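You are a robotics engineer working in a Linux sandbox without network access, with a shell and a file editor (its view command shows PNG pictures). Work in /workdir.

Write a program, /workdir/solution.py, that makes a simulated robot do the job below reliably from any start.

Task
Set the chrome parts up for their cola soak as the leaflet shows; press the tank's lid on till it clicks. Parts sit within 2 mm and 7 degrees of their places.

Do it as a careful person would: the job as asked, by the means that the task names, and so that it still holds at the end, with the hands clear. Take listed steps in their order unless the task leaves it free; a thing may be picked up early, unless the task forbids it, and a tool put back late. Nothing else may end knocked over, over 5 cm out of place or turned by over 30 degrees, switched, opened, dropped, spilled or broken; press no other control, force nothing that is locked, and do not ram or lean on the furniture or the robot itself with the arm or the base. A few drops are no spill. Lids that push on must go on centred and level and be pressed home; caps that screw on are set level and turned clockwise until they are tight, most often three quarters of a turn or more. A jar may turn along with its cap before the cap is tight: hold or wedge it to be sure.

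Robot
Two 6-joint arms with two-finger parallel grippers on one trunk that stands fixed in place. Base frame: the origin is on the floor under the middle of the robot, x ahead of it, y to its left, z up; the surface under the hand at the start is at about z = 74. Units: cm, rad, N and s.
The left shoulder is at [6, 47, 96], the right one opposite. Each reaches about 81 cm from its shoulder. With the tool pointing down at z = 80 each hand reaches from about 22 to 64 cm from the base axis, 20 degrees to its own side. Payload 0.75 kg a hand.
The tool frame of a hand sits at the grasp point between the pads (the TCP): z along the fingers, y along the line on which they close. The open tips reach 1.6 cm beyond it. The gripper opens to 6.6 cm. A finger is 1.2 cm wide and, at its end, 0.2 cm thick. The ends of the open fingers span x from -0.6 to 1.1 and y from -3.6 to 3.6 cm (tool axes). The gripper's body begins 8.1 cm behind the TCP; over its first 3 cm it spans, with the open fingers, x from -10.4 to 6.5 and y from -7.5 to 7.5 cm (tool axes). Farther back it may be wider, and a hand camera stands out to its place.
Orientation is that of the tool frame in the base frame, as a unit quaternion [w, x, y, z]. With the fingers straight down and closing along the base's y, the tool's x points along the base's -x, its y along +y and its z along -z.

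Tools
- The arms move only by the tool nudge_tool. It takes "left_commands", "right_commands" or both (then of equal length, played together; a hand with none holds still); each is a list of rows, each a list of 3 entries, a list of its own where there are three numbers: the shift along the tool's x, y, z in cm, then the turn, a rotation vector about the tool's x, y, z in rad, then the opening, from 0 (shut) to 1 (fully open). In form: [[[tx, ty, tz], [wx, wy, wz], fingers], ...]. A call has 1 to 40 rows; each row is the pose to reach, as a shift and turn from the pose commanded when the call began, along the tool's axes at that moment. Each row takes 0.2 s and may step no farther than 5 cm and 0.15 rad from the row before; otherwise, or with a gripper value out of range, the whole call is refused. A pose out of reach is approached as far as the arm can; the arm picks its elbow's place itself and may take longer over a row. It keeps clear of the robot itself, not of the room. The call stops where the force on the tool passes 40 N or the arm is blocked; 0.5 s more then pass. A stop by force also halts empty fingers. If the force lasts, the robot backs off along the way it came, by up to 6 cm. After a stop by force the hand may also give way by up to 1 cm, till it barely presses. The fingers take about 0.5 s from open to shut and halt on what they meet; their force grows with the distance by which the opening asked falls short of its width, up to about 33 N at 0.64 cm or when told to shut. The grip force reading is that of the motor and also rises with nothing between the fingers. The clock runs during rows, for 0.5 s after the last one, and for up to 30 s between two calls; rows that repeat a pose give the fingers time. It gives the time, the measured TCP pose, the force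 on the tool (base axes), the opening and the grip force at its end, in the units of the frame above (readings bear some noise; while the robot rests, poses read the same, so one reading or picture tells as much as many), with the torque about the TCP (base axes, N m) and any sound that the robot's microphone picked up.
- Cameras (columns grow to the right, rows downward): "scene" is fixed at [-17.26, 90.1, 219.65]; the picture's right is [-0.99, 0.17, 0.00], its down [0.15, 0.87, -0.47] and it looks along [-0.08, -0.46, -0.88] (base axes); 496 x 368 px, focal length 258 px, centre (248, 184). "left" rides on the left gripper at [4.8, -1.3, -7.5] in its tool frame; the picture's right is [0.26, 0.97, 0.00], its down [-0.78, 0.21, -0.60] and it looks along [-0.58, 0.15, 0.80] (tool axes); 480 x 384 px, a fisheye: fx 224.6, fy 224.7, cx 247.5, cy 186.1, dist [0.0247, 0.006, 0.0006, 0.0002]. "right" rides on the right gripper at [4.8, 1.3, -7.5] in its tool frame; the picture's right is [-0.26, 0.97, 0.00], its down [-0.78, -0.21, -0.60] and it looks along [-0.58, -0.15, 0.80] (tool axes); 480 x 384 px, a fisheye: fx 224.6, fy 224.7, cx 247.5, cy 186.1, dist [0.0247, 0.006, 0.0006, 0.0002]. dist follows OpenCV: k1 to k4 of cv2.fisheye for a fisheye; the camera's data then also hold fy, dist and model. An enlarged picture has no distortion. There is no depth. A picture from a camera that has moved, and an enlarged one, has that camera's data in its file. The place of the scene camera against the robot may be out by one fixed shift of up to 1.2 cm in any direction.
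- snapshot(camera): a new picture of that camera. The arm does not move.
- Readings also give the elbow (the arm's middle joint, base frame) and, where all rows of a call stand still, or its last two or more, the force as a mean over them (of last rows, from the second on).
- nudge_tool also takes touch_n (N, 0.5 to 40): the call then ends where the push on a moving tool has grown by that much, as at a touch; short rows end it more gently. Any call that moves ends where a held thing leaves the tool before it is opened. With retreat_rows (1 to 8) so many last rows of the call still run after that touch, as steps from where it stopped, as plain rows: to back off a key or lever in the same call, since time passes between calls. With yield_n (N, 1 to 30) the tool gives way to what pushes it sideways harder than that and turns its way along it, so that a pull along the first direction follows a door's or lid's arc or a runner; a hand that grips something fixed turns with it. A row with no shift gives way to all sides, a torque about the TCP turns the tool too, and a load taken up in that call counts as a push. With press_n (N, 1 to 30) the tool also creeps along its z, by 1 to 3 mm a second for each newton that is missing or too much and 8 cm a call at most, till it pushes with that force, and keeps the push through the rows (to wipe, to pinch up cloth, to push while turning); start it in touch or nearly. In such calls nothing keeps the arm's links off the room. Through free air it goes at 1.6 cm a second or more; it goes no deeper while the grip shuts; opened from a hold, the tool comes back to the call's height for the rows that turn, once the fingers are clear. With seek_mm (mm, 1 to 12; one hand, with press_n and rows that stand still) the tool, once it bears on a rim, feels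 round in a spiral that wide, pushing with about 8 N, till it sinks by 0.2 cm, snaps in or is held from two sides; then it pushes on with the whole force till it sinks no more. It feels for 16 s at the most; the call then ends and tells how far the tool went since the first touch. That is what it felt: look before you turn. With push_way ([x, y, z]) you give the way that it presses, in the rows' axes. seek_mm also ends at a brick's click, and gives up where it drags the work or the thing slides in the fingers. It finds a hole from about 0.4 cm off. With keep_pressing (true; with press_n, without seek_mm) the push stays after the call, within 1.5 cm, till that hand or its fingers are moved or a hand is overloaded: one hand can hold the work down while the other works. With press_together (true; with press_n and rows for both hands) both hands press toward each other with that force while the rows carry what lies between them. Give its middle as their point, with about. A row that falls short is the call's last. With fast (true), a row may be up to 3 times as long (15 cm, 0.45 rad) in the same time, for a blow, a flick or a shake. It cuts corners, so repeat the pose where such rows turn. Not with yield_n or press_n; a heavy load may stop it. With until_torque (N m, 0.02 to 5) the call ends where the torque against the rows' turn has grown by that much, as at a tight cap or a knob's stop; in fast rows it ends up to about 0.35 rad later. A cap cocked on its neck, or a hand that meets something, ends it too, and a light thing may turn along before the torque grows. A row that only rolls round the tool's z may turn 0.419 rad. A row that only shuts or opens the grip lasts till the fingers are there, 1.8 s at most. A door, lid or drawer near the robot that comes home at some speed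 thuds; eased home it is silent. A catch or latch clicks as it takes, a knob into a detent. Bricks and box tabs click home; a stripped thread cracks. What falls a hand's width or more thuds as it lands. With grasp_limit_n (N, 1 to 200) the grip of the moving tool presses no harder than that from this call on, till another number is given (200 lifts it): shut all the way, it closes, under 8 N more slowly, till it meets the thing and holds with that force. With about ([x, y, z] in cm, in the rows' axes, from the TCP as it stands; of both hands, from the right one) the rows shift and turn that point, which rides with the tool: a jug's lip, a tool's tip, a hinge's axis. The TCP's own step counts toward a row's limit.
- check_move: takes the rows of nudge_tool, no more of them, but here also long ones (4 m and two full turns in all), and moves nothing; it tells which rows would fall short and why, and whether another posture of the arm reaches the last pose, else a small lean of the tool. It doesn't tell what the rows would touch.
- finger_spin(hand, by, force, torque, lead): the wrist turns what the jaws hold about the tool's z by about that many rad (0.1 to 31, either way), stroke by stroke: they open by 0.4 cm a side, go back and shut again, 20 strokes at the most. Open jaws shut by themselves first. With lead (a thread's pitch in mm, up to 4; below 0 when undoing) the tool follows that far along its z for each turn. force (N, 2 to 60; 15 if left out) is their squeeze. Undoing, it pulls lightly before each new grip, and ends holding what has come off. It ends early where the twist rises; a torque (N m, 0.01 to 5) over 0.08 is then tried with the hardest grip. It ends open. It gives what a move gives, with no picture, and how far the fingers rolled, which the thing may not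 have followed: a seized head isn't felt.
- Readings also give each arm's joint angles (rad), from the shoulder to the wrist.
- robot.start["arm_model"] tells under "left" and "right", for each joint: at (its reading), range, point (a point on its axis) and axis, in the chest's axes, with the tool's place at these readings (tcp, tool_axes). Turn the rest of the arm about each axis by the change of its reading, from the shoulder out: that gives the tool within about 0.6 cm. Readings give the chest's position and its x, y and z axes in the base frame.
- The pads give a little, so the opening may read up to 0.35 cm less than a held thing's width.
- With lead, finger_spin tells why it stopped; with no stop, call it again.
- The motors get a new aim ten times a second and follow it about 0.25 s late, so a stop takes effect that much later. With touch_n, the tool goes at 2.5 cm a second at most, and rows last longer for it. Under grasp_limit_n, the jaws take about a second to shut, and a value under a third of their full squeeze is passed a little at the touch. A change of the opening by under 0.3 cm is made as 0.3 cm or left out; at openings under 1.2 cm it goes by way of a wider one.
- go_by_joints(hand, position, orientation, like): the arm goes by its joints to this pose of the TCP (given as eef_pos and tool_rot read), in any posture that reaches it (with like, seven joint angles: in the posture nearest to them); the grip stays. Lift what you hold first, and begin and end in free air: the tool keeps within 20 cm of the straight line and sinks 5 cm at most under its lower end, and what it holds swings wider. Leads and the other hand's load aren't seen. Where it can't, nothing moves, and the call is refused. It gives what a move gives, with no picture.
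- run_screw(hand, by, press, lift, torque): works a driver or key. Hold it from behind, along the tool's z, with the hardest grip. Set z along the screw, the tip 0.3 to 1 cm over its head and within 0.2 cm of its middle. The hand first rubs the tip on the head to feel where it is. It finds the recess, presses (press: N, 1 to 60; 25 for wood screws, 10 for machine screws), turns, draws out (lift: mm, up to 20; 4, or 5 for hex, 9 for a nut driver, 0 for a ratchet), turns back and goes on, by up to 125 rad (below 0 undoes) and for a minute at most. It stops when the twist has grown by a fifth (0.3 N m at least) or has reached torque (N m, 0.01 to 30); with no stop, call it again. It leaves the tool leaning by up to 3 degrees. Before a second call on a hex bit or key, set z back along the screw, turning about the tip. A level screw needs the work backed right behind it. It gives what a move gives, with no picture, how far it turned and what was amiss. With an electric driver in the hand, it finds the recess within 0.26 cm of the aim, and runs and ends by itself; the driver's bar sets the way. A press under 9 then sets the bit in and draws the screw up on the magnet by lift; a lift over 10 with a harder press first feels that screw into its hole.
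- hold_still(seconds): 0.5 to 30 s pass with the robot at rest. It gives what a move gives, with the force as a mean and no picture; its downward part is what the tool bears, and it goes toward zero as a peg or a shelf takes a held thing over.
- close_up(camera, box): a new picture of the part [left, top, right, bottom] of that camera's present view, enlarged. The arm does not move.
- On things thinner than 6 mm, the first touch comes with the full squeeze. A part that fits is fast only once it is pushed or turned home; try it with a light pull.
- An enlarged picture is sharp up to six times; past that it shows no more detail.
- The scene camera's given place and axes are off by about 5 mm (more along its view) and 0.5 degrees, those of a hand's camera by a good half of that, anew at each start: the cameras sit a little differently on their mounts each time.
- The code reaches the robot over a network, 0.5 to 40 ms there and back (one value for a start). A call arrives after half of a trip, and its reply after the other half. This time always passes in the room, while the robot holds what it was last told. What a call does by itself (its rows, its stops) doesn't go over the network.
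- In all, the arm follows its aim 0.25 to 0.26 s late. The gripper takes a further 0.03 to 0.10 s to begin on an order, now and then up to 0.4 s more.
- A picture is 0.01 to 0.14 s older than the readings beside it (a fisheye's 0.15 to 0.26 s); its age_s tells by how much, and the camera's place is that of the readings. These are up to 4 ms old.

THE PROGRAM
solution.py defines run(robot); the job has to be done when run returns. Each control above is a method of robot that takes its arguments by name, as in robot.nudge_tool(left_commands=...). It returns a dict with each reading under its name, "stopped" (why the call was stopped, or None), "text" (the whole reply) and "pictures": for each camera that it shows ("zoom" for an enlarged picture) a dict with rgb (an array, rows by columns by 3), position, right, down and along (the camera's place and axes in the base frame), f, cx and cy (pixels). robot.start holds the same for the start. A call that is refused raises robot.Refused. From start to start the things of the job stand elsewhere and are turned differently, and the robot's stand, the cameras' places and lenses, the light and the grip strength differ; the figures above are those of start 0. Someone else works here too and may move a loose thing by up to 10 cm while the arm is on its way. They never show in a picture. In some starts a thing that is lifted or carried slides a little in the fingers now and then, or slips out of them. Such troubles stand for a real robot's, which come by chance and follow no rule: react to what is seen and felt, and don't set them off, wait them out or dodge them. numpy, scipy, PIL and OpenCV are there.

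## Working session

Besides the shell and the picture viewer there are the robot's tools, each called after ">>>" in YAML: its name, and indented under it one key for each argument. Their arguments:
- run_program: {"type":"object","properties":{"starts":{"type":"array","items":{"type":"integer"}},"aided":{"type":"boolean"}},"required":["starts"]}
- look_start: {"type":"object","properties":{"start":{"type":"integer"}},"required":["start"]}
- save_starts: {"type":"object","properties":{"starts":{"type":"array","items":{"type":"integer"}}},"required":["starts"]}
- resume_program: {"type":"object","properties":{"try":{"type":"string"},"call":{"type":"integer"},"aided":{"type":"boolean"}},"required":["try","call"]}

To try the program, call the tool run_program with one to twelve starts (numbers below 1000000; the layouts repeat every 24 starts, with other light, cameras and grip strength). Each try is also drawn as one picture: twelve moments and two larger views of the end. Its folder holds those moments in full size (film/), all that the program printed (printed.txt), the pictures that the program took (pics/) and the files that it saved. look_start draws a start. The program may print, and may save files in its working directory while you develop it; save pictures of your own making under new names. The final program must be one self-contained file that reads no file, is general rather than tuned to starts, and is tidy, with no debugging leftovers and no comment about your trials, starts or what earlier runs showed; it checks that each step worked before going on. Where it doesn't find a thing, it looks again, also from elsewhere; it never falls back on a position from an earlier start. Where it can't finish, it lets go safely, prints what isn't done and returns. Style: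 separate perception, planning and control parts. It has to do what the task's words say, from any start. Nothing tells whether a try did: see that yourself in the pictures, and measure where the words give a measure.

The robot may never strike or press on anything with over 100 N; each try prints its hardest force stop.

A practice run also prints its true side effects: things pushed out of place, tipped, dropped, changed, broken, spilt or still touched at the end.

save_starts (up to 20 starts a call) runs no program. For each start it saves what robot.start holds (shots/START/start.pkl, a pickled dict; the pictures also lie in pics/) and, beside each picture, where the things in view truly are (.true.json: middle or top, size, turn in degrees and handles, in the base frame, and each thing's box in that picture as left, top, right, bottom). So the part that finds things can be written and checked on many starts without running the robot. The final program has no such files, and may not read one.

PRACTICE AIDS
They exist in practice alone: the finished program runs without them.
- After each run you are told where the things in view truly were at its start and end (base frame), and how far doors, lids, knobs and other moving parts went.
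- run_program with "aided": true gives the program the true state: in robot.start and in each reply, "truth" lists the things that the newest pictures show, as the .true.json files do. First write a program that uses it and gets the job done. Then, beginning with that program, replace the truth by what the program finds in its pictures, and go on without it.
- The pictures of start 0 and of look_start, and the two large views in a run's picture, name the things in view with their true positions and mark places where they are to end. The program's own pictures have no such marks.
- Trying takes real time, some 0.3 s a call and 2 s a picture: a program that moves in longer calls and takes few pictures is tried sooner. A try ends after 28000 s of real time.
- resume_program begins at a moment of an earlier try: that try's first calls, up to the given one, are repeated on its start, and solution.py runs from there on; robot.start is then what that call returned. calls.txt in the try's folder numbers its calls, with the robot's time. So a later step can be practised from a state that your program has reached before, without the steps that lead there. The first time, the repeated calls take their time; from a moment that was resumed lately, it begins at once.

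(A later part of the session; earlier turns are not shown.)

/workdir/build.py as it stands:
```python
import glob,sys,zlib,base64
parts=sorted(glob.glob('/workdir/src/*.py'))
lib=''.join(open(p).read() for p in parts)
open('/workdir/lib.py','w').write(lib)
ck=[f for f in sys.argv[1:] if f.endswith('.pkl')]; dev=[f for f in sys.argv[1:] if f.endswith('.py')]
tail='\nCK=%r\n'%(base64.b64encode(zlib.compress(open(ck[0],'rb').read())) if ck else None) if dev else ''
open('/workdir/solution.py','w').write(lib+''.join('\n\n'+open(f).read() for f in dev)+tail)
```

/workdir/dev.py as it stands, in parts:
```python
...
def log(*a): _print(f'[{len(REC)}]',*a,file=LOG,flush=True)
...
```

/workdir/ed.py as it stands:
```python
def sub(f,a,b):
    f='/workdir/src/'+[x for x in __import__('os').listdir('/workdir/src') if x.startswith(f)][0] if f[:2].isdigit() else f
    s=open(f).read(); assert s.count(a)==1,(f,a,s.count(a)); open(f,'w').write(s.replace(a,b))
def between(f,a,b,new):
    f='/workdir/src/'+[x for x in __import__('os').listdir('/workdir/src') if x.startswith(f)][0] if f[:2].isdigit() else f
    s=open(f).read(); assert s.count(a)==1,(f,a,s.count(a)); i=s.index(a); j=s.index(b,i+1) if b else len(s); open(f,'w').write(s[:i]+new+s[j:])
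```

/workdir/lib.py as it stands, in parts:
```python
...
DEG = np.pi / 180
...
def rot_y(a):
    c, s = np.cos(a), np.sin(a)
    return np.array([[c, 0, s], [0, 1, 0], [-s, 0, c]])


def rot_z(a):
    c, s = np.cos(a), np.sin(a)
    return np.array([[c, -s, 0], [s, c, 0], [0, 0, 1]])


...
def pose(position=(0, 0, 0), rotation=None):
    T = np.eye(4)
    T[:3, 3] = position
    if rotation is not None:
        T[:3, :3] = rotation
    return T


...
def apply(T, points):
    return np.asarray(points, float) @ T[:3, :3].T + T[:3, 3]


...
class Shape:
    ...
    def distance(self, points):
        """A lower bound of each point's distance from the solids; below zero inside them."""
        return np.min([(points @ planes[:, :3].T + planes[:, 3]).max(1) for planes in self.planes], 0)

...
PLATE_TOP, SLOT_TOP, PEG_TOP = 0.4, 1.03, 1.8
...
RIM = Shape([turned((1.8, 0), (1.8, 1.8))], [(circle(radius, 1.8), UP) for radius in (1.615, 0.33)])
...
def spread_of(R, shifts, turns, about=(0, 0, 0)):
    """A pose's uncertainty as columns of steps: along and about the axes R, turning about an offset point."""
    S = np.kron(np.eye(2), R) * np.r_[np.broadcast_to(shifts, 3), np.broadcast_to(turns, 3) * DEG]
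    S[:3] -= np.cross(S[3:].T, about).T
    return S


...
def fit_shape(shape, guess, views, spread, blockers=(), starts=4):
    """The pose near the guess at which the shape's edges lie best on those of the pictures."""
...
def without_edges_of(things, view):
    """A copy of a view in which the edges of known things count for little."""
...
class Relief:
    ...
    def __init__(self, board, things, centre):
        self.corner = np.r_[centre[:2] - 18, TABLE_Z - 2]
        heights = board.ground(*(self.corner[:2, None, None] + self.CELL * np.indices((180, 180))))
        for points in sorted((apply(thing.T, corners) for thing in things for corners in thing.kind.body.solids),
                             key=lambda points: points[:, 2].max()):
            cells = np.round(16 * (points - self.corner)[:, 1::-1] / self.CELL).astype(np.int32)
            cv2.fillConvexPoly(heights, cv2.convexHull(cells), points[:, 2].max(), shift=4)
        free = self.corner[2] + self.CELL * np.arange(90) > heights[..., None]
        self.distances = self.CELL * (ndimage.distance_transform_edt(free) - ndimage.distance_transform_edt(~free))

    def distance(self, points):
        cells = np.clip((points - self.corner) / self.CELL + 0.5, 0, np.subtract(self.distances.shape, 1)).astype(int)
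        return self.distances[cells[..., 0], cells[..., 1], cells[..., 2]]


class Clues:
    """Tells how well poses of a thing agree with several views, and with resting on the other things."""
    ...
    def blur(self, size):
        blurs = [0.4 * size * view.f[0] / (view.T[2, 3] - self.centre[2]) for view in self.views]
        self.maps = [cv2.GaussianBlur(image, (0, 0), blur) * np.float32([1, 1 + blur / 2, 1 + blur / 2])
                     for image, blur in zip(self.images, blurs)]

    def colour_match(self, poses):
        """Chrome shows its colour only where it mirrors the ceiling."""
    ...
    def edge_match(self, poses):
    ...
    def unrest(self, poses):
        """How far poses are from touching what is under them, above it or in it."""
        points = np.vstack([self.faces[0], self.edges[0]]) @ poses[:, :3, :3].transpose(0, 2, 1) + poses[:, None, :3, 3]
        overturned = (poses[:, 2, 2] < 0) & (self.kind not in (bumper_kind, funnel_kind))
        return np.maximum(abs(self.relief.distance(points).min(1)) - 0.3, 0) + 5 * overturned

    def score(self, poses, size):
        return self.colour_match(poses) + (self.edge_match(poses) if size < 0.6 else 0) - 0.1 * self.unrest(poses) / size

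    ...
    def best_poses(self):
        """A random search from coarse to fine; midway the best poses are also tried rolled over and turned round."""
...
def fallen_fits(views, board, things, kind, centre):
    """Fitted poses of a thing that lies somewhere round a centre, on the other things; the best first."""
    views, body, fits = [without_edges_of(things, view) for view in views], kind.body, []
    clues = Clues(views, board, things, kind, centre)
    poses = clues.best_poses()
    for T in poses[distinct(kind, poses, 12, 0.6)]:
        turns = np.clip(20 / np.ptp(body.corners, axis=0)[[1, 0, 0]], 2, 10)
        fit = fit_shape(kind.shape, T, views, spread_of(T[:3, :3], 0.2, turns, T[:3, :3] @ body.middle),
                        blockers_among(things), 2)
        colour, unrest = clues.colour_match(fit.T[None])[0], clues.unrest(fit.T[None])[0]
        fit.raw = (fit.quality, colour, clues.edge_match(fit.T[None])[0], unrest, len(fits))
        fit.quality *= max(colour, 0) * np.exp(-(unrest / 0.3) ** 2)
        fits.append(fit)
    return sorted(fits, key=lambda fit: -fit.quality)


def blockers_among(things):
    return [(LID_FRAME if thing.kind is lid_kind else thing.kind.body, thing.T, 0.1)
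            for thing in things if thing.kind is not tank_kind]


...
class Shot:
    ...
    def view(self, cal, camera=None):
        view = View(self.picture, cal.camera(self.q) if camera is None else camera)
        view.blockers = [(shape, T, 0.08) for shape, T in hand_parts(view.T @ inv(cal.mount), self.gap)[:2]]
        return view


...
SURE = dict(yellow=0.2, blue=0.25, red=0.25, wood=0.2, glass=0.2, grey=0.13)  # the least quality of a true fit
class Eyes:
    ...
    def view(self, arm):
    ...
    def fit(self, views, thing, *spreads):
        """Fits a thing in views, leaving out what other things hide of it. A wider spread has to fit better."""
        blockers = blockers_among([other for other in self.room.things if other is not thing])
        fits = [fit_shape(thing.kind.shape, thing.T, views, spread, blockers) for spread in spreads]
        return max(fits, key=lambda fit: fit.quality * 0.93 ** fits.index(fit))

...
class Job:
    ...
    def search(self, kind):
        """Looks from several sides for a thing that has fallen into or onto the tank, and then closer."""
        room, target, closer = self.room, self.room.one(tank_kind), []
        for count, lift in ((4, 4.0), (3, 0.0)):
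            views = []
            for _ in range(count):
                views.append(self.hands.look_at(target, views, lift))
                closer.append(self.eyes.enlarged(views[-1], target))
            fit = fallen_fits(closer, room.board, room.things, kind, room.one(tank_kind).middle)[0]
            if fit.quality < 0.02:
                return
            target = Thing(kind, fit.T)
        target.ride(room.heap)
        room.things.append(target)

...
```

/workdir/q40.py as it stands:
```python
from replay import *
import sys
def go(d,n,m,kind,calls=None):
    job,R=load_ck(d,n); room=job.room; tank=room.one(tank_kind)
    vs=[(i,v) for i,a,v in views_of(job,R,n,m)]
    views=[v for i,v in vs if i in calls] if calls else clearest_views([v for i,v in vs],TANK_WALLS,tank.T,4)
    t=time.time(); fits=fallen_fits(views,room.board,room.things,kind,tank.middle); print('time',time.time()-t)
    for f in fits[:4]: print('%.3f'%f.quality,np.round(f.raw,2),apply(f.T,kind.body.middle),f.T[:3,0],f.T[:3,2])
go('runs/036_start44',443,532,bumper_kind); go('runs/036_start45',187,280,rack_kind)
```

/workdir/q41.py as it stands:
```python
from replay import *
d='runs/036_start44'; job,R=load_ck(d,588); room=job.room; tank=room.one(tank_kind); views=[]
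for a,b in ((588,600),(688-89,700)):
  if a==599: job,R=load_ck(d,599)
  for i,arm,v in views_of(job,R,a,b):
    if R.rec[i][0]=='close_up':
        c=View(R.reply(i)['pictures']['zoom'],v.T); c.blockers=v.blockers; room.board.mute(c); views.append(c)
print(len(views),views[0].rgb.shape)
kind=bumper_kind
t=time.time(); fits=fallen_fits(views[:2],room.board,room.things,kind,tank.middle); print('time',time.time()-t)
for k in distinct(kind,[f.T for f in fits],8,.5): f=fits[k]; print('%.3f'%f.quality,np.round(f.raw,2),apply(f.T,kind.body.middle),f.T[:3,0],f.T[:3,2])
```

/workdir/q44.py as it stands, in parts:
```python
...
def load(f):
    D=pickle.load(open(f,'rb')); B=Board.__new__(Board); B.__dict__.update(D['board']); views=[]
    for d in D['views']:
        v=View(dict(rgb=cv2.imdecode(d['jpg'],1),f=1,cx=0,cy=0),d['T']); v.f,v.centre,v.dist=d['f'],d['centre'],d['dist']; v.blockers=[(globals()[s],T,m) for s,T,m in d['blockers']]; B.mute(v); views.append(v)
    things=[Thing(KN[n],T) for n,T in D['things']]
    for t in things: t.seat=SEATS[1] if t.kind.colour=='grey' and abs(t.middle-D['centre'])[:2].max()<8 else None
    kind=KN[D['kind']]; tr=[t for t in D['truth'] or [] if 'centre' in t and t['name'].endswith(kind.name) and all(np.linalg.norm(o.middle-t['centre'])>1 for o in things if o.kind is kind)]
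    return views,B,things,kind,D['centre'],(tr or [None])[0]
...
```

View /workdir/v/a.jpg

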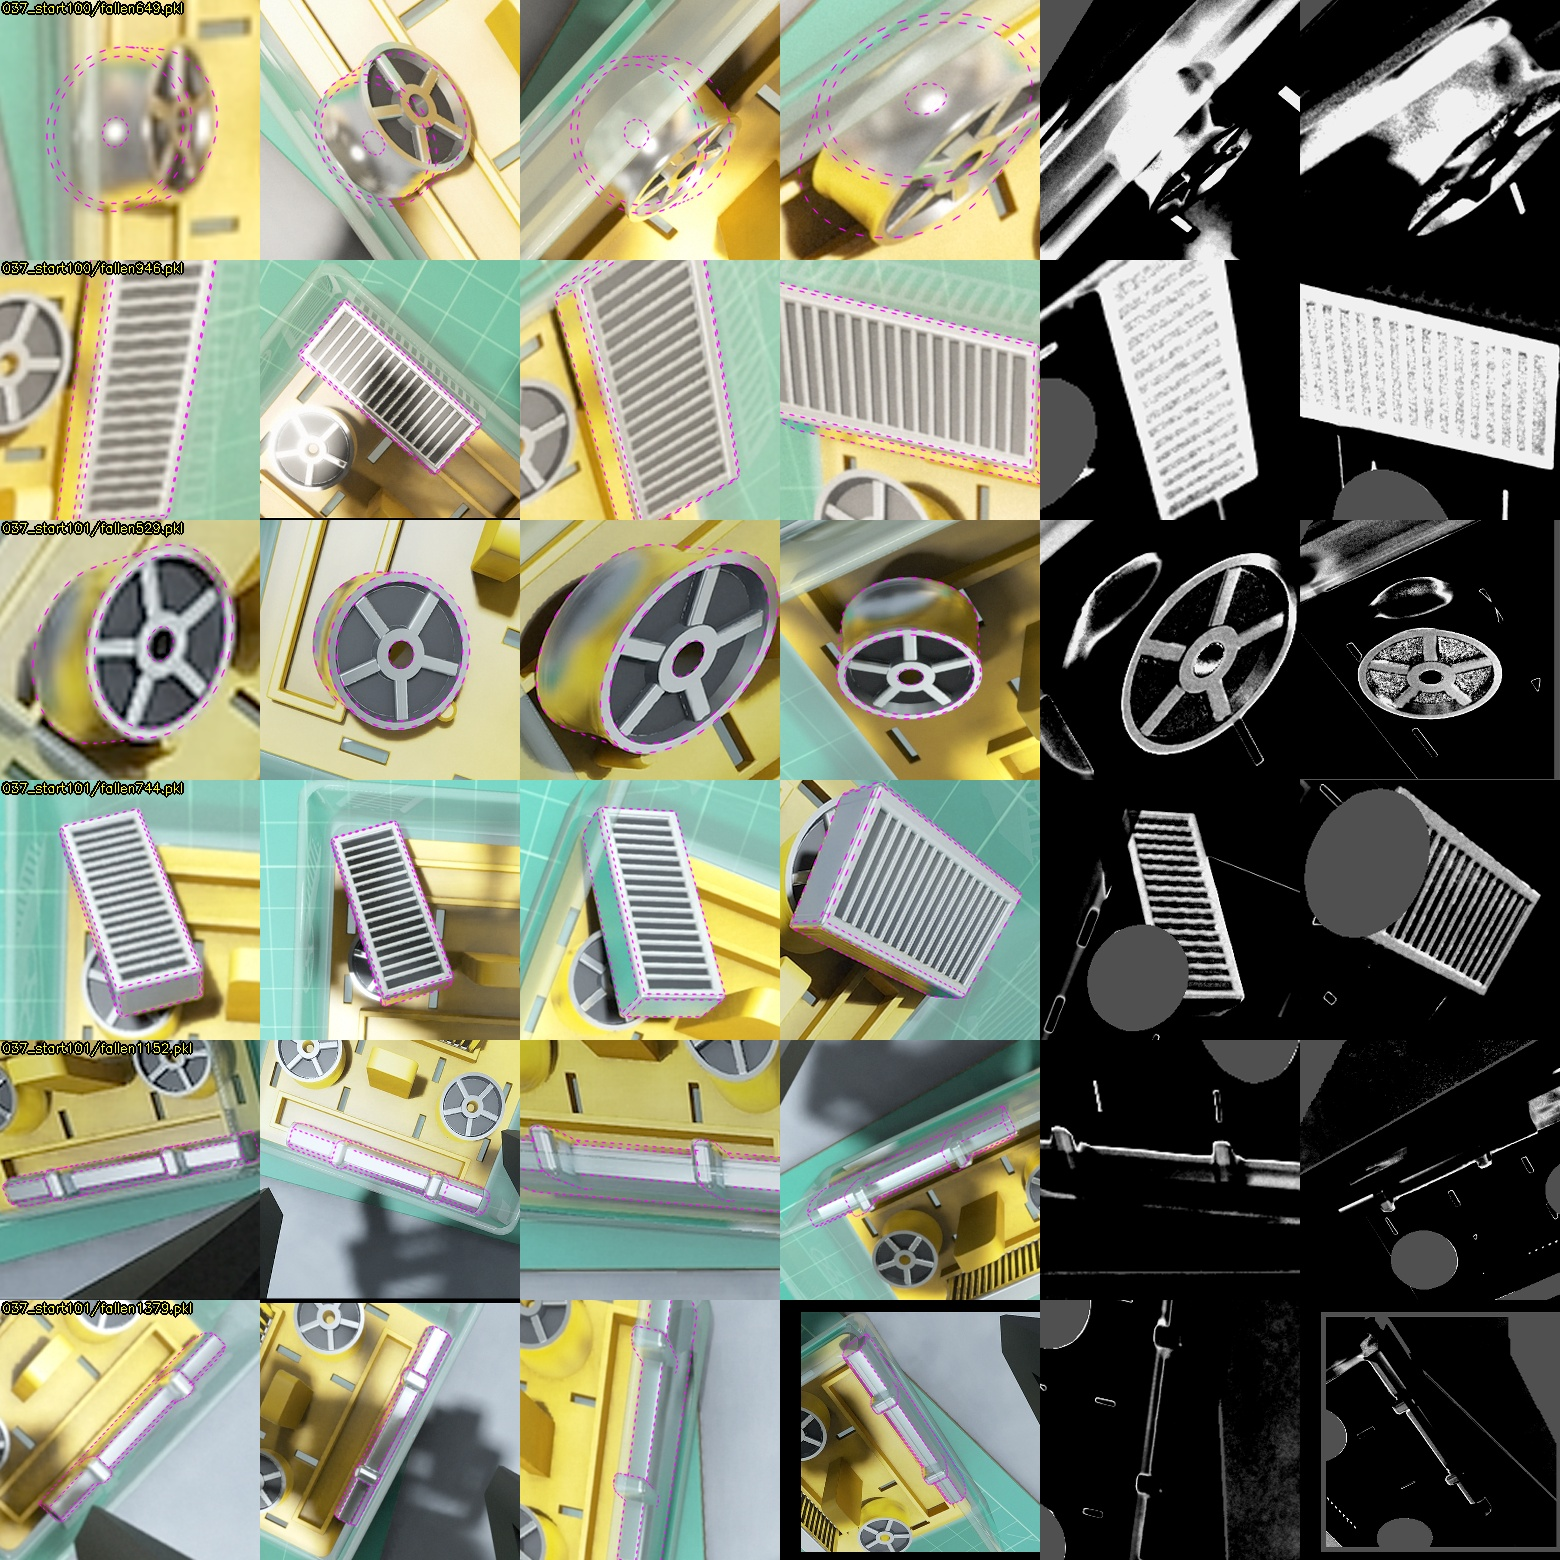

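```bash
cd /workdir && python3 - <<'E'
from ed import *
between('47',"        r, g, b = np.moveaxis(np.log(cv2.blur","    telling = ","""        r, g, b = np.moveaxis(np.log(cv2.blur(view.rgb, (2, 2)) + 14.0), 2, 0)
        shows = np.clip((0.25 - np.hypot(np.maximum(abs(r - b + 0.06) - 0.11, 0), 2 * g - r - b)) / 0.15, 0, 1)
""")
E
python3 build.py; cat > q45.py <<'E'
from q44 import *
views,B,things,kind,c,tr=load('runs/037_start100/fallen649.pkl'); print(tr)
views=[without_edges_of(things,v) for v in views]; C=Clues(views,B,things,kind,c)
best=[]
for a in range(0,360,30):
    T=pose(tr['centre'],rot_z(a*DEG)@rot_y(48*DEG))@pose(-RIM.middle)
    f=fit_shape(RIM,T,views,spread_of(np.eye(3),.25,10,T[:3,:3]@RIM.middle),blockers_among(things)); best.append(f)
f=max(best,key=lambda f:f.quality); print(f.quality,apply(f.T,RIM.middle),f.T[:3,2])
P=C.best_poses()
for s in (1.5,.8,.5,.3,.15):
    C.blur(s); Q=np.array([f.T,P[0]]); print(s,C.colour_match(Q),C.edge_match(Q),C.unrest(Q))
E
python3 q45.py
```

```text
{'name': 'large chrome rim', 'centre': [40.9, 7.5, 77.4], 'size': [3.6, 3.4, 1.8], 'yaw': 144.0, 'tilt': 48, 'foot_top_z': [75.1, 79.6]}
0.32982523506373185 [41.17  7.33 77.4 ] [ 0.74 -0.12  0.67]
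1.5 [0.08 0.27] [0.34 0.18] [0.7 0. ]
0.8 [0.12 0.41] [0.43 0.23] [0.7 0. ]
0.5 [0.14 0.46] [0.46 0.21] [0.7 0. ]
0.3 [0.15 0.49] [0.47 0.2 ] [0.7 0. ]
0.15 [0.15 0.52] [0.45 0.18] [0.7 0. ]
```

```bash
cd /workdir && python3 - <<'E'
from ed import *
sub('47',"""        for points in sorted((apply(thing.T, corners) for thing in things for corners in thing.kind.body.solids),
                             key=lambda points: points[:, 2].max()):
""","""        solids = [apply(thing.T, corners) for thing in things for corners in thing.kind.body.solids
                  if corners[:, 2].max() != SLOT_TOP]  # the slots are hollow
        for points in sorted(solids, key=lambda points: points[:, 2].max()):
""")
sub('47',"np.maximum(abs(self.relief.distance(points).min(1)) - 0.3, 0)","np.maximum(abs(self.relief.distance(points).min(1) - 0.3) - 0.6, 0)")
sub('47',"self.colour_match(poses) + (self.edge_match(poses) if size < 0.6 else 0) - 0.1 * self.unrest(poses) / size","size * self.colour_match(poses) + self.edge_match(poses) - 0.1 * self.unrest(poses) / size")
sub('47',"fit.quality *= max(colour, 0) *","fit.quality *= np.clip(colour / 0.2, 0, 1) *")
sub('90',"if fit.quality < 0.02:","if fit.quality < 0.6 * SURE[kind.colour]:")
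E
python3 build.py; python3 q44.py runs/037*/fallen*.pkl | cut -c1-170; python3 q41.py | head -4; python3 q40.py
```

```text
037_start100/1033 grille 4 7s 0.259 [0.26 0.9  0.49 0.   1.  ] err [ 0.4  -0.24  0.03] tilt 90 90 | next 0.237 [0.3  0.76 0.43 0.15 7.  ]
037_start100/1049 grille 7 12s 0.302 [0.3  0.97 0.53 0.   2.  ] err [ 0.37 -0.21  0.09] tilt 90 90 | next 0.301 [0.3  0.98 0.53 0.   4.  ]
037_start100/1151 grille 4 7s 0.294 [0.29 0.85 0.33 0.   0.  ] err [ 0.08 -0.02  0.04] tilt 85 90 | next 0.238 [0.24 0.82 0.29 0.   9.  ]
037_start100/1168 grille 7 12s 0.295 [0.29 0.98 0.48 0.   0.  ] err [ 0.24 -0.15  0.06] tilt 89 90 | next 0.281 [0.28 0.96 0.41 0.   2.  ]
037_start100/312 rim 4 7s 0.282 [0.36 0.33 0.49 0.15 0.  ] err [ 0.38 -0.22 -0.01] tilt 90 90 | next 0.149 [0.15 0.28 0.35 0.   2.  ]
037_start100/328 rim 7 11s 0.378 [0.42 0.47 0.51 0.1  1.  ] err [ 0.38 -0.21  0.04] tilt 90 90 | next 0.353 [0.39 0.4  0.49 0.1  0.  ]
037_start100/633 rim 4 7s 0.307 [0.31 0.28 0.44 0.   0.  ] err [ 0.29 -0.16  0.04] tilt 50 48 | next 0.210 [0.21 0.26 0.24 0.   4.  ]
037_start100/649 rim 7 11s 0.330 [0.33 0.25 0.48 0.   1.  ] err [ 0.28 -0.17 -0.  ] tilt 49 48 | next 0.108 [0.11 0.4  0.18 0.   7.  ]
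037_start100/929 grille 4 7s 0.313 [ 0.31  0.85  0.45  0.   11.  ] err [ 0.09 -0.21  0.08] tilt 83 90 | next 0.312 [0.31 0.79 0.52 0.   5.  ]
037_start100/946 grille 7 12s 0.331 [0.33 0.99 0.52 0.   4.  ] err [ 0.3  -0.22  0.09] tilt 89 90 | next 0.000 [0.33 0.98 0.52 5.   1.  ]
037_start101/1136 bumper 4 7s 0.294 [0.29 0.49 0.31 0.   0.  ] err [-0.25 -0.    0.3 ] tilt 6 5 | next 0.246 [0.25 0.47 0.26 0.   5.  ]
037_start101/1152 bumper 7 12s 0.282 [0.28 0.48 0.33 0.   1.  ] err [-0.24 -0.01  0.33] tilt 6 5 | next 0.208 [0.21 0.46 0.29 0.   6.  ]
037_start101/1363 bumper 4 7s 0.201 [0.22 0.45 0.33 0.1  1.  ] err [-0.29  0.09  0.08] tilt 18 0 | next 0.177 [0.18 0.47 0.22 0.   0.  ]
037_start101/1379 bumper 7 12s 0.216 [0.24 0.44 0.31 0.1  1.  ] err [-0.16  0.08  0.02] tilt 2 0 | next 0.161 [0.16 0.39 0.23 0.   3.  ]
037_start101/513 rim 4 6s 0.417 [0.42 0.99 0.56 0.   0.  ] err [-0.14  0.09 -0.02] tilt 19 19 | next 0.244 [0.24 0.94 0.42 0.   2.  ]
037_start101/529 rim 7 10s 0.521 [0.52 0.95 0.58 0.   0.  ] err [-0.13  0.08  0.01] tilt 18 19 | next
037_start101/728 grille 4 7s 0.328 [0.33 0.68 0.51 0.   0.  ] err [-0.09  0.01  0.03] tilt 83 82 | next 0.270 [0.27 0.62 0.43 0.   3.  ]
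037_start101/744 grille 7 12s 0.358 [0.36 0.54 0.53 0.   0.  ] err [-0.13  0.02  0.02] tilt 83 82 | next 0.280 [0.28 0.54 0.39 0.   2.  ]
4 (480, 480, 3)
time 4.600612640380859
0.331 [0.33 0.45 0.37 0.   0.  ] [45.05  6.49 78.7 ] [ 0.7  -0.71 -0.01] [-0.03 -0.04  1.  ]
0.278 [0.31 0.3  0.28 0.1  4.  ] [45.06  6.43 77.55] [ 0.72 -0.7  -0.06] [-0.03  0.05 -1.  ]
time 7.749520540237427
0.195 [0.22 0.25 0.21 0.1  3.  ] [44.96  6.51 78.94] [ 0.7  -0.7  -0.13] [ 0.08 -0.11  0.99]
0.194 [ 0.22  0.33  0.21  0.1  10.  ] [44.74  6.76 78.31] [-0.7   0.71 -0.11] [-0.08  0.07  0.99]
0.191 [0.19 0.22 0.23 0.   4.  ] [44.97  6.63 78.24] [-0.72  0.68 -0.14] [ 0.08 -0.11 -0.99]
0.187 [0.19 0.22 0.2  0.   5.  ] [45.    6.6  78.04] [-0.71  0.68 -0.19] [ 0.12 -0.15 -0.98]
time 9.531343936920166
0.423 [0.42 0.93 0.43 0.   5.  ] [44.27  7.38 80.16] [-0.26 -0.97  0.  ] [ 0.57 -0.15  0.81]
0.423 [0.42 0.93 0.43 0.   2.  ] [44.26  7.38 80.17] [-0.26 -0.97  0.  ] [ 0.57 -0.15  0.81]
0.423 [0.42 0.93 0.43 0.   1.  ] [44.26  7.38 80.16] [-0.26 -0.97  0.  ] [ 0.57 -0.15  0.81]
0.423 [0.42 0.93 0.43 0.   0.  ] [44.26  7.38 80.17] [-0.26 -0.97  0.  ] [ 0.57 -0.15  0.81]
```

```bash
cd /workdir && wc -l src/*.py && cat src/65_plan.py
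```

```text
   108 src/10_geometry.py
   164 src/20_shapes.py
   174 src/25_kinds.py
   129 src/30_view.py
   135 src/35_fit.py
   172 src/40_find.py
    92 src/45_detect.py
   185 src/47_fallen.py
   143 src/50_kin.py
    65 src/55_calibrate.py
    71 src/60_room.py
   249 src/65_plan.py
   198 src/70_arm.py
   150 src/75_eyes.py
   244 src/80_hands.py
   246 src/90_job.py
  2525 total


# ======================================================================================
# Planning: grips and moves
# ======================================================================================

HOVER = 5.0
DETOUR = 1.8  # what it costs to set a thing down on the way, for the other arm to take it on
RELEASE = 0.45  # how much wider than a thing the fingers open to let it go


class Access:
    """What it costs one arm to hold a thing at any of some poses, grip by grip. Room is checked on demand."""

    def __init__(self, room, arm, thing, poses, picking, grips=None, extra=0.0):
        self.room, self.arm, self.thing, self.picking = room, arm, thing, picking
        self.grips = grips or thing.kind.grips
        self.poses = np.array(poses)
        self.tools = self.poses @ np.array([grip.T for grip in self.grips])[:, None]
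        sight = unit(PINCH - arm.cal.mount[:3, 3])
        self.costs = (np.maximum(*(strain(arm.cal.joints(raised(self.tools, height))) for height in (0, HOVER + 2)))
                      + 2 * (1 + self.tools[..., 2, 2]) + 1 + self.tools[..., 2, :3] @ sight + extra)
        self.checked = np.zeros(self.costs.shape, bool)

    def refine(self, g):
        """Adds the crowding to a grip's cheapest pose; tells whether that was still to be done."""
        p = self.costs[g].argmin()
        if self.checked[g, p]:
            return False
        self.checked[g, p] = True
        grip, tool = self.grips[g], self.tools[g, p]
        gap = grip.gap if self.picking else min(grip.gap, grip.width + RELEASE)
        crowding = self.room.crowding(tool, gap, [self.thing])
        if np.isfinite(crowding):
            crowding = max(crowding, self.room.crowding(raised(tool, 2.0), gap, [self.thing]))
        self.costs[g, p] += crowding
        return True

    def options(self, count):
        """A plan for each of the cheapest grips."""
        plans = []
        while len(plans) < count and (plan := cheapest(self)):
            plans.append(plan)
            self.costs[self.grips.index(plan.grip)] = np.inf
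        return plans


class Plan:
    """One arm's grip on a thing, with the thing's pose at each end of the move.

    offer is the plan by which the other arm holds the thing out to this one, if it does."""

    def __init__(self, cost, arm, thing, grip, poses, offer=None):
        self.cost, self.arm, self.thing, self.grip, self.poses, self.offer = cost, arm, thing, grip, poses, offer


def cheapest(*accesses):
    """The plan with the one grip that suits all these accesses of an arm best, or None."""
    first = accesses[0]
    while True:
        totals = sum(access.costs.min(1) for access in accesses) + [grip.cost for grip in first.grips]
        g = totals.argmin()
        if totals[g] == np.inf:
            return None
        if not any(access.refine(g) for access in accesses):
            poses = [access.poses[access.costs[g].argmin()] for access in accesses]
            return Plan(totals[g], first.arm, first.thing, first.grips[g], poses)


def best_of(plans):
    return min((plan for plan in plans if plan), key=lambda plan: plan.cost, default=None)


def direct_plan(room, arms, thing, goals, extra=0.0, grips=None):
    """One arm picks the thing up and sets it down at one of the goals."""
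    return best_of(cheapest(Access(room, arm, thing, thing.T @ thing.kind.turns, True, grips),
                            Access(room, arm, thing, goals, False, grips, extra)) for arm in arms)


def hands_apart(holding, taking):
    """Whether one hand can come to its grip on a thing while the other one holds it."""
    first = hand_parts(holding.T, holding.width + RELEASE)
    return all(gap_between(*a, *b) > (1.5 if WRIST in (a[0], b[0]) else 0.5) for back in (0, 3, 7)
               for a in first for b in hand_parts(taking.T @ pose(-back * UP), taking.gap))


def handover_plan(room, arms, thing, goals, extra=0.0):
    """One arm holds the thing out to the other, which takes it by another grip; so it is turned upright."""
    kind, plans = thing.kind, []
    grips = [grip for grip in kind.grips if grip.gap > grip.width + 1]
    air = np.array([pose((room.board.near + x, y, 93), R) @ pose(-kind.body.middle) for x in (-2, 3) for y in (-5, 0, 5)
                    for R in Rotation.random(1200, random_state=0).as_matrix()])
    for giver, taker in (arms, arms[::-1]):
        picks = Access(room, giver, thing, thing.T @ kind.turns, True).options(20)
        ends = [(plan, turn) for plan in Access(room, taker, thing, goals, False, grips, extra).options(20)
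                for turn in kind.turns[::1 if kind.period else 6]]
        if not picks or not ends:
            continue
        takes = [Grip(turn @ plan.grip.T, plan.grip.width) for plan, turn in ends]
        holding = Access(room, giver, thing, air, False, [plan.grip for plan in picks]).costs
        taking = Access(room, taker, thing, air, False, takes).costs
        totals = np.array([(costs + taking).min(1) + plan.cost for costs, plan in zip(holding, picks)])
        totals += [plan.cost for plan, _ in ends]
        for i, j in zip(*np.unravel_index(np.argsort(totals, None), totals.shape)):
            if totals[i, j] < np.inf and hands_apart(picks[i].grip, takes[j]):
                meeting = air[(holding[i] + taking[j]).argmin()]
                picks[i].poses.append(meeting)
                plans.append(Plan(totals[i, j], taker, thing, takes[j],
                                  [meeting, ends[j][0].poses[0] @ inv(ends[j][1])], picks[i]))
                break
    return best_of(plans)


def seating_plan(room, arms, things, seat):
    """The next move of one of the things toward the seat, and whether it gets there or is a detour; or None."""
    kind, goals = seat.kind, seat.poses(room.one(seat.host_kind).T)
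    ideal = best_of(cheapest(Access(room, arm, things[0], goals, False, kind.seating)) for arm in arms)
    for planner in (direct_plan, handover_plan) if ideal else ():
        if planner is direct_plan:
            plan = best_of(direct_plan(room, arms, thing, goals, grips=kind.seating) for thing in things)
        else:
            plan = best_of(handover_plan(room, arms, thing, goals) for thing in things if kind not in SLOTTED)
        if plan and (plan.cost < ideal.cost + DETOUR + 0.8 or plan.thing.detours):
            return plan, True
        detour = best_of(planner(room, arms, thing, *parking_places(room, arms, thing, room.one(tank_kind).T))
                         for thing in things if thing.detours < 3)
        if plan or detour:
            arrives = plan and not (detour and detour.cost + DETOUR < plan.cost)
            return (plan, True) if arrives else (detour, False)
    return None, False


def seating_costs(room, arm, thing, stations):
    """By seating grip and station: about what it costs an arm to seat a thing when the tank stands there."""
    goals = np.array([seat.poses(seat.host_in_tank)[::1 if thing.kind.period else 2]
                      for seat in SEATS if seat.kind is thing.kind])
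    access = Access(room, arm, thing, (stations[:, None, None] @ goals).reshape(-1, 4, 4), False, thing.kind.seating)
    steep = access.tools[..., 2, 2] < -np.cos((23 if thing.kind.colour == 'grey' else 50) * DEG)
    return np.where(steep, access.costs, np.inf).reshape(-1, len(stations), *goals.shape[:2]).min(3).mean(2)


def station_costs(room, arms, stations):
    """For each station, about what it costs to draw the tank there and to bring the loose parts to it."""
    tank, total = room.one(tank_kind), 0
    for thing in room.things:
        if thing.kind.grips and thing.loose:
            picks = [Access(room, arm, thing, thing.T @ thing.kind.turns, True, thing.kind.seating).costs.min(1)[:, None]
                     for arm in arms]
            places = [Access(room, arm, tank, stations, False).costs if thing is tank
                      else seating_costs(room, arm, thing, stations) for arm in arms]
            direct = np.add(picks, places).min((0, 1))
            if thing is tank:
                total += (direct + 1) * (abs(stations - tank.T).max((1, 2)) > 0)
            else:
                detour = DETOUR * (1 if thing.kind.body.radius < 7 else 5)
                total += np.minimum(direct, np.min(places, (0, 1)) + detour).clip(0, 15)
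    return total


def plan_station(room, arms, stuck=()):
    """A place for the tank well within the arms' reach, and the things that are in its way there.

    The stuck things cannot be moved aside."""
    tank, footprint = room.one(tank_kind), Shape([block(8.2, 6.2, 0.8, -0.6, TANK_TOP)], spacing=1)
    stations = np.array([tank.T] + [pose((room.board.near + x, y, BOARD_Z), rot_z((yaw - 90) * DEG))
                                    for x in np.arange(6.5, 12, 1.6) for y in range(-14, 15, 2) for yaw in (-12, 0, 12)])
    stations = stations[1:] if room.board.beyond(*tank.T[:2, 3]) > -5 else stations
    others = [thing for thing in room.things if thing is not tank and not thing.rides(tank)]
    least = [min(0.8, gap_between(footprint, tank.T, thing.kind.body, thing.T)) for thing in others]
    best = (np.inf, None, [])
    for cost, station in sorted(zip(station_costs(room, arms, stations), stations), key=lambda option: option[0]):
        if cost >= best[0]:
            break
        way = [moved(tank.T, difference(station, tank.T) * s) for s in (0.25, 0.5, 0.75)]
        blocking = [thing for thing, gap in zip(others, least)
                    if any(gap_between(footprint, T, thing.kind.body, thing.T) < gap for T in way)
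                    or gap_between(footprint, station, thing.kind.body, thing.T) < (2.8 if thing.kind in SLOTTED else 1.5)]
        cost += sum(np.inf if thing in stuck or not thing.kind.grips else 0.8 if thing.kind.colour == 'grey' else 2
                    for thing in blocking)
        best = min(best, (cost, station, blocking), key=lambda option: option[0])
    if best[1] is None:
        raise Trouble('there is no room for the tank within reach')
    return best[1:]


def free_places(room, thing, rest, reserved=()):
    """Poses at which a thing can rest on level ground with room all round, and what speaks against each."""
    board, body, cell = room.board, thing.kind.body, 0.25
    corner = np.array([20, board.right - 1])
    free = np.zeros((int((board.near + 13) / cell), int((board.left - board.right + 2) / cell)), np.uint8)
    free[1:-1, 1:-1] = 1
    for shape, T in [(other.kind.body, other.T) for other in room.things if other is not thing] + list(reserved):
        cells = np.round((apply(T, shape.corners)[:, :2] - corner) / cell).astype(np.int32)
        cv2.fillConvexPoly(free, cv2.convexHull(cells[:, ::-1].copy()), 0)
    places = np.array([pose((x, y, board.ground(x, y)), rot_z(yaw)) @ resting(body, rest)
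                       for x in np.arange(27, 60, 2.0) for y in np.arange(board.right + 5, board.left - 4, 2.5)
                       for yaw in np.arange(0, 6.28, 30 * DEG)[:1 if rest[2, 2] > 0.9 and not thing.kind.period else None]])
    points = np.vstack([body.points[::4], body.face_points[::8]])
    x, y = np.moveaxis(points @ places[:, :2, :3].transpose(0, 2, 1) + places[:, None, :2, 3], 2, 0)
    space = ndimage.map_coordinates(ndimage.distance_transform_edt(free) * cell,
                                    [(x - corner[0]) / cell, (y - corner[1]) / cell], order=0).min(1)
    beyond = board.beyond(x, y)
    good = (space > 1.2) & ((beyond.min(1) > 0.8) | (beyond.max(1) < -0.4)) & (x.min(1) > 22.5)
    if not good.any():
        raise Trouble(f'there is no free place for the {thing.kind.name}')
    costs = np.linalg.norm(places[:, :3, 3] - thing.middle, axis=1) / 40 + np.maximum(4 - space, 0) / 2
    return places[good], (costs + 0.4 * (beyond.max(1) > 0))[good]


def parking_places(room, arms, thing, station, rest=np.eye(3)):
    """Poses for a thing out of the tank's way, and their costs, which include that of going on to its seat."""
    tank = room.one(tank_kind)
    reserved = [(TANK_WALLS, moved(tank.T, difference(station, tank.T) * s)) for s in (0.5, 1)]
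    places, costs = free_places(room, thing, rest, reserved)
    turns = thing.kind.turns[::1 if thing.kind.period else 3]
    places, costs = (places[:, None] @ turns).reshape(-1, 4, 4), np.repeat(costs, len(turns))
    onward = np.min([(Access(room, arm, thing, places, True, thing.kind.seating).costs
                      + seating_costs(room, arm, thing, station[None])).min(0) for arm in arms], 0)
    return places, costs + np.minimum(onward, 12)


def lookouts(arm, eye):
    """Tool poses that put the camera at the eye, looking about straight down, with their costs; the best first."""
    tools = np.array([pose(eye, UPSIDE_DOWN @ rot_z(roll) @ rot_x(-pitch)) @ inv(arm.cal.mount)
                      for roll in np.arange(0, 360, 15) * DEG for pitch in np.array([10, 20, 30]) * DEG])
    corners = np.vstack([apply(T, shape.corners) for shape, T in hand_parts(np.eye(4), FULL_OPENING)])
    points = corners @ tools[:, :3, :3].transpose(0, 2, 1) + tools[:, None, :3, 3]
    joints = arm.cal.joints(tools)
    costs = strain(joints) + 0.15 * abs(joints - arm.q).sum(1) + 0.8 * np.arccos(-(tools @ arm.cal.mount)[:, 2, 2])
    costs[(points[..., 2].min(1) < CLUTTER_TOP + 1) | (points[..., 0].max(1) > 69)] = np.inf
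    return [(costs[k], tools[k]) for k in np.argsort(costs) if costs[k] < np.inf]


def viewpoint(arms, thing, earlier=(), lift=0.0):
    """The cost, the arm and the tool pose of the look that shows most of a thing, well apart from earlier views."""
    points, options = apply(thing.T, thing.kind.shape.points[::3]), []
    top = max(points[:, 2].max(), BOARD_Z + TANK_TOP) + lift
    for arm, back, height, along in itertools.product(arms, (0, 4, 8, 12), (13.8, 16.8), (-7, 0, 7) if earlier else [0]):
        view, toward = View(arm.lens, None), unit((arm.kin.shoulder - thing.middle) * [1, 1, 0])
        eye = np.r_[thing.middle[:2], top + height] + back * toward + along * rot_z(yaw_of(thing.T)) @ X
        sameness = sum(max(0, 12 - np.linalg.norm(eye - other.T[:3, 3])) for other in earlier)
        for cost, tool in lookouts(arm, eye)[:12]:
            view.T = tool @ arm.cal.mount
            view.blockers = [(shape, T, 0.3) for shape, T in hand_parts(tool, FULL_OPENING)[:2]]
            cost += np.linalg.norm((eye - thing.middle)[:2]) / 12 + height / 20 - 8 * in_sight(view, points).mean()
            options.append((cost + sameness, arm, tool))
    if not options:
        raise Trouble(f'no camera can get over the {thing.kind.name}')
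    return min(options, key=lambda option: option[0])
```

```bash
cd /workdir && cat src/90_job.py
```

```text
# ======================================================================================
# The job
# ======================================================================================

KINDS = [rack_kind, lid_kind, funnel_kind, tank_kind, stand_kind, rim_kind, rim_kind, grille_kind, bumper_kind]


class Job:
    """Works through the leaflet's steps; after a trouble it takes stock anew and goes on from there."""

    def __init__(self, robot):
        self.arms = [Arm(robot, side) for side in ('left', 'right')]
        self.room = Room()
        self.eyes = Eyes(robot, self.arms, self.room)
        self.hands = Hands(self.arms, self.eyes, self.room)
        self.station = None
        self.stuck = []
        self.bias = np.zeros(3)
        self.sure = self.load_checked = False

    def open_seats(self):
        return [seat for seat in SEATS if all(thing.seat is not seat for thing in self.room.things)]

    def missing(self):
        kinds = list(KINDS)
        for thing in self.room.things:
            kinds.remove(thing.kind)
        return kinds

    def confirmed(self, thing):
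        """Whether a close look bears out a newly found thing."""
        try:
            view = self.hands.look_at(thing)
            self.eyes.standing(view, thing, 0.35)
            if thing.kind is rim_kind:
                self.eyes.face_of([self.eyes.enlarged(view, thing)], thing)
        except Trouble:
            self.room.forget(thing)
        return thing in self.room.things

    def search(self, kind):
        """Looks from several sides for a thing that has fallen into or onto the tank, and then closer."""
        room, target, closer = self.room, self.room.one(tank_kind), []
        for count, lift in ((4, 4.0), (3, 0.0)):
            views = []
            for _ in range(count):
                views.append(self.hands.look_at(target, views, lift))
                closer.append(self.eyes.enlarged(views[-1], target))
            fit = fallen_fits(closer, room.board, room.things, kind, room.one(tank_kind).middle)[0]
            if fit.quality < 0.6 * SURE[kind.colour]:
                return
            target = Thing(kind, fit.T)
        target.ride(room.heap)
        room.things.append(target)

    def take_stock(self):
        """Finds all things that are not known, and those that are not where they were."""
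        room, views, refuted = self.room, self.eyes.survey(), []
        room.forget(room.heap)
        self.eyes.recheck(views)
        for attempt in range(5):
            for kind in self.missing() if attempt in (2, 4) and self.station is not None and room.one(tank_kind) else ():
                if kind.grips:
                    self.search(kind)
            if set(self.missing()) <= {stand_kind}:
                break
            if attempt in (2, 4):
                views += self.eyes.survey()
            found = detect(views, room.board, self.missing(), room.things, refuted)
            room.things += found
            refuted += [thing for thing in found
                        if (thing.kind.colour == 'grey' or self.station is not None) and not self.confirmed(thing)]
        tank, funnel = room.one(tank_kind), room.one(funnel_kind)
        if tank is None:
            raise Trouble('the tank is not to be seen')
        if tank.T[0, 1] < 0 and not room.load(tank):
            tank.T = tank.T @ pose(rotation=rot_z(np.pi))
        if not room.one(stand_kind) and funnel and funnel.loose and tilt_of(funnel.T) < 0.3:
            room.things.append(Thing(stand_kind, levelled(funnel.T, room.board.ground(*funnel.T[:2, 3]))))
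            funnel.carrier, funnel.local, funnel.seat = room.things[-1], STAND_SEAT.local, STAND_SEAT
        self.sure, self.load_checked = True, False

    def aside(self, thing, station, grips=None):
        """A plan that moves a thing out of the way: upright if that can be done, else as it lies."""
        for rest in (np.eye(3), thing.kind.rest_at(thing.T), thing.T[:3, :3]):
            places = parking_places(self.room, self.arms, thing, station, rest)
            if plan := direct_plan(self.room, self.arms, thing, *places, grips):
                return plan

    def rescue(self, thing):
        """Lifts a fallen thing off the others and lays it on the ground."""
        grips = awkward_grips(thing.kind)
        grips = [plan.grip for arm in self.arms
                 for plan in Access(self.room, arm, thing, thing.T @ thing.kind.turns, True, grips).options(20)]
        plan = grips and self.aside(thing, self.room.one(tank_kind).T, grips)
        if not plan:
            raise Trouble(f'no hand can get at the fallen {thing.kind.name}')
        self.hands.move(plan)
        self.sure = self.confirmed(thing)

    def bring_tank(self):
        """Moves one thing out of the tank's way, or, when the way is free, draws the tank to its station."""
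        tank = self.room.one(tank_kind)
        station, blocking = plan_station(self.room, self.arms, self.stuck)
        if not np.allclose(station, tank.T):
            while blocking:
                plan = best_of(self.aside(thing, station) for thing in blocking)
                if plan is None:
                    self.stuck += blocking
                    return
                self.hands.move(plan)
                blocking.remove(plan.thing)
            self.hands.drag(tank, station)
        self.station, self.stuck = tank.T, []

    def make_room(self, things):
        """Moves whatever stands next to things that no hand can get at."""
        room, tank = self.room, self.room.one(tank_kind)
        for thing in things:
            thing.detours = 0
        near = [(gap_between(thing.kind.body, thing.T, other.kind.body, other.T), other) for thing in things
                for other in room.things if other is not thing and other.loose and other.kind.grips]
        for gap, other in sorted(near, key=lambda pair: pair[0]):
            if gap > 4:
                break
            if other is not tank and (plan := self.aside(other, tank.T)):
                return self.hands.move(plan)
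            if other is tank and not np.allclose(plan_station(room, self.arms, things)[0], tank.T):
                self.stuck = list(things)
                return self.bring_tank()
        raise Trouble(f'no hand can bring the {things[0].kind.name} to its place')

    def advance(self, seat):
        """Seats a part, or first moves it or its neighbours so that this can be done."""
        things = [thing for thing in self.room.things if thing.kind is seat.kind and thing.loose]
        if not things:
            raise Trouble(f'the {seat.kind.name} is not to be seen')
        plan, arrives = seating_plan(self.room, self.arms, things, seat)
        if plan is None:
            self.make_room(things)
        elif arrives:
            self.hands.pick(plan)
            self.seat_held(plan.arm, plan.thing, seat)
        else:
            plan.thing.detours += 1
            self.hands.move(plan)

    def seat_held(self, arm, thing, seat, offset=(0, 0, 0)):
        host = self.room.one(seat.host_kind)
        if thing.kind is lid_kind:
            self.hands.close_lid(arm, thing, seat)
        else:
            self.hands.insert(arm, thing, seat, offset)
        self.hands.release(arm, thing, host)
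        thing.seat, thing.local = thing.nearest_seat()
        thing.seatings += 1
        if thing.rides(self.room.one(rack_kind)) or thing.kind is rack_kind:
            self.load_checked = False
            return
        view = self.eyes.view(arm)
        for seen in [thing] if thing.kind is lid_kind else [host, thing]:
            self.eyes.standing(view, seen, 0.15)

    def check_load(self):
        """Looks into the tank from two sides, in doubt from four. A part that is not down in its place is loose."""
        tank, rack = self.room.one(tank_kind), self.room.one(rack_kind)
        parts, views, closer = self.room.load(rack), [], []
        while not views or (len(views) < 4 and any(part.loose for part in parts)):
            for _ in range(2):
                views.append(self.hands.look_at(tank, views))
                closer.append(self.eyes.enlarged(views[-1], rack))
            self.eyes.contents(views, closer)
            for part in parts:
                seat, home = part.nearest_seat()
                part.seat = seat if part.height_over(rack.T @ home) < 0.22 + 0.08 * part.seatings else None
        self.load_checked = True

    def rack_centred(self):
        rack = self.room.one(rack_kind)
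        return np.linalg.norm(rack.local[:2, 3]) < 0.1 + 0.008 * rack.seatings and abs(yaw_of(rack.local)) < 2.5 * DEG

    def centre_rack(self):
        """The rack has play in the tank, and may have shifted while it was loaded."""
        tank, rack = self.room.one(tank_kind), self.room.one(rack_kind)
        plan = direct_plan(self.room, self.arms, rack, SEATS[0].poses(tank.T))
        if plan is None or rack.seatings > 9:
            raise Trouble('the rack does not sit in the middle of the tank')
        self.bias = (self.bias - 0.6 * rack.local[:3, 3] * [1, 1, 0] * (rack.seatings > 1)).clip(-0.15, 0.15)
        self.hands.pick(plan)
        self.seat_held(plan.arm, rack, SEATS[0], self.bias)

    def next_step(self):
        seat, tank = self.open_seats()[0], self.room.one(tank_kind)
        if not self.sure:
            self.take_stock()
        elif seat is not SEATS[-1] and self.room.load(self.room.heap):
            self.rescue(self.room.load(self.room.heap)[0])
        elif self.station is None or np.linalg.norm(difference(tank.T, self.station)) > 2.5:
            self.bring_tank()
        elif seat in SEATS[1:6] and not self.load_checked:
            self.check_load()
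        elif seat.kind is lid_kind and not self.rack_centred():
            self.centre_rack()
        else:
            self.advance(seat)

    def let_go(self, lost):
        """Frees the hands after a trouble and forgets what is not where it was."""
        for arm in self.arms:
            for thing in [thing for thing in self.room.things if thing.carrier is arm]:
                try:
                    if thing.kind is tank_kind:
                        self.hands.release(arm, thing)
                    elif thing.kind is rack_kind and self.room.load(thing):
                        self.hands.release(arm, thing, self.room.one(tank_kind))
                        thing.seat = SEATS[0]
                    else:
                        self.hands.put_away(arm, thing)
                except Exception:
                    self.room.forget(thing)
            if arm.gap < FULL_OPENING:
                self.hands.withdraw(arm, arm.opening + RELEASE)
        if lost and not self.room.load(lost) and (lost.loose or lost.kind is not lid_kind):
            self.room.forget(lost)

    def run(self):
        troubles = 0
        for _ in range(100):
            if not self.open_seats() or troubles == 12:
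                break
            try:
                self.next_step()
            except Exception as trouble:
                print('Trouble:', trouble)
                troubles, self.sure = troubles + 1, False
                self.let_go(getattr(trouble, 'lost', None))
        for arm in self.arms:
            arm.park()
        for seat in self.open_seats():
            print('Not done:', seat.name)


def run(robot):
    Job(robot).run()
```

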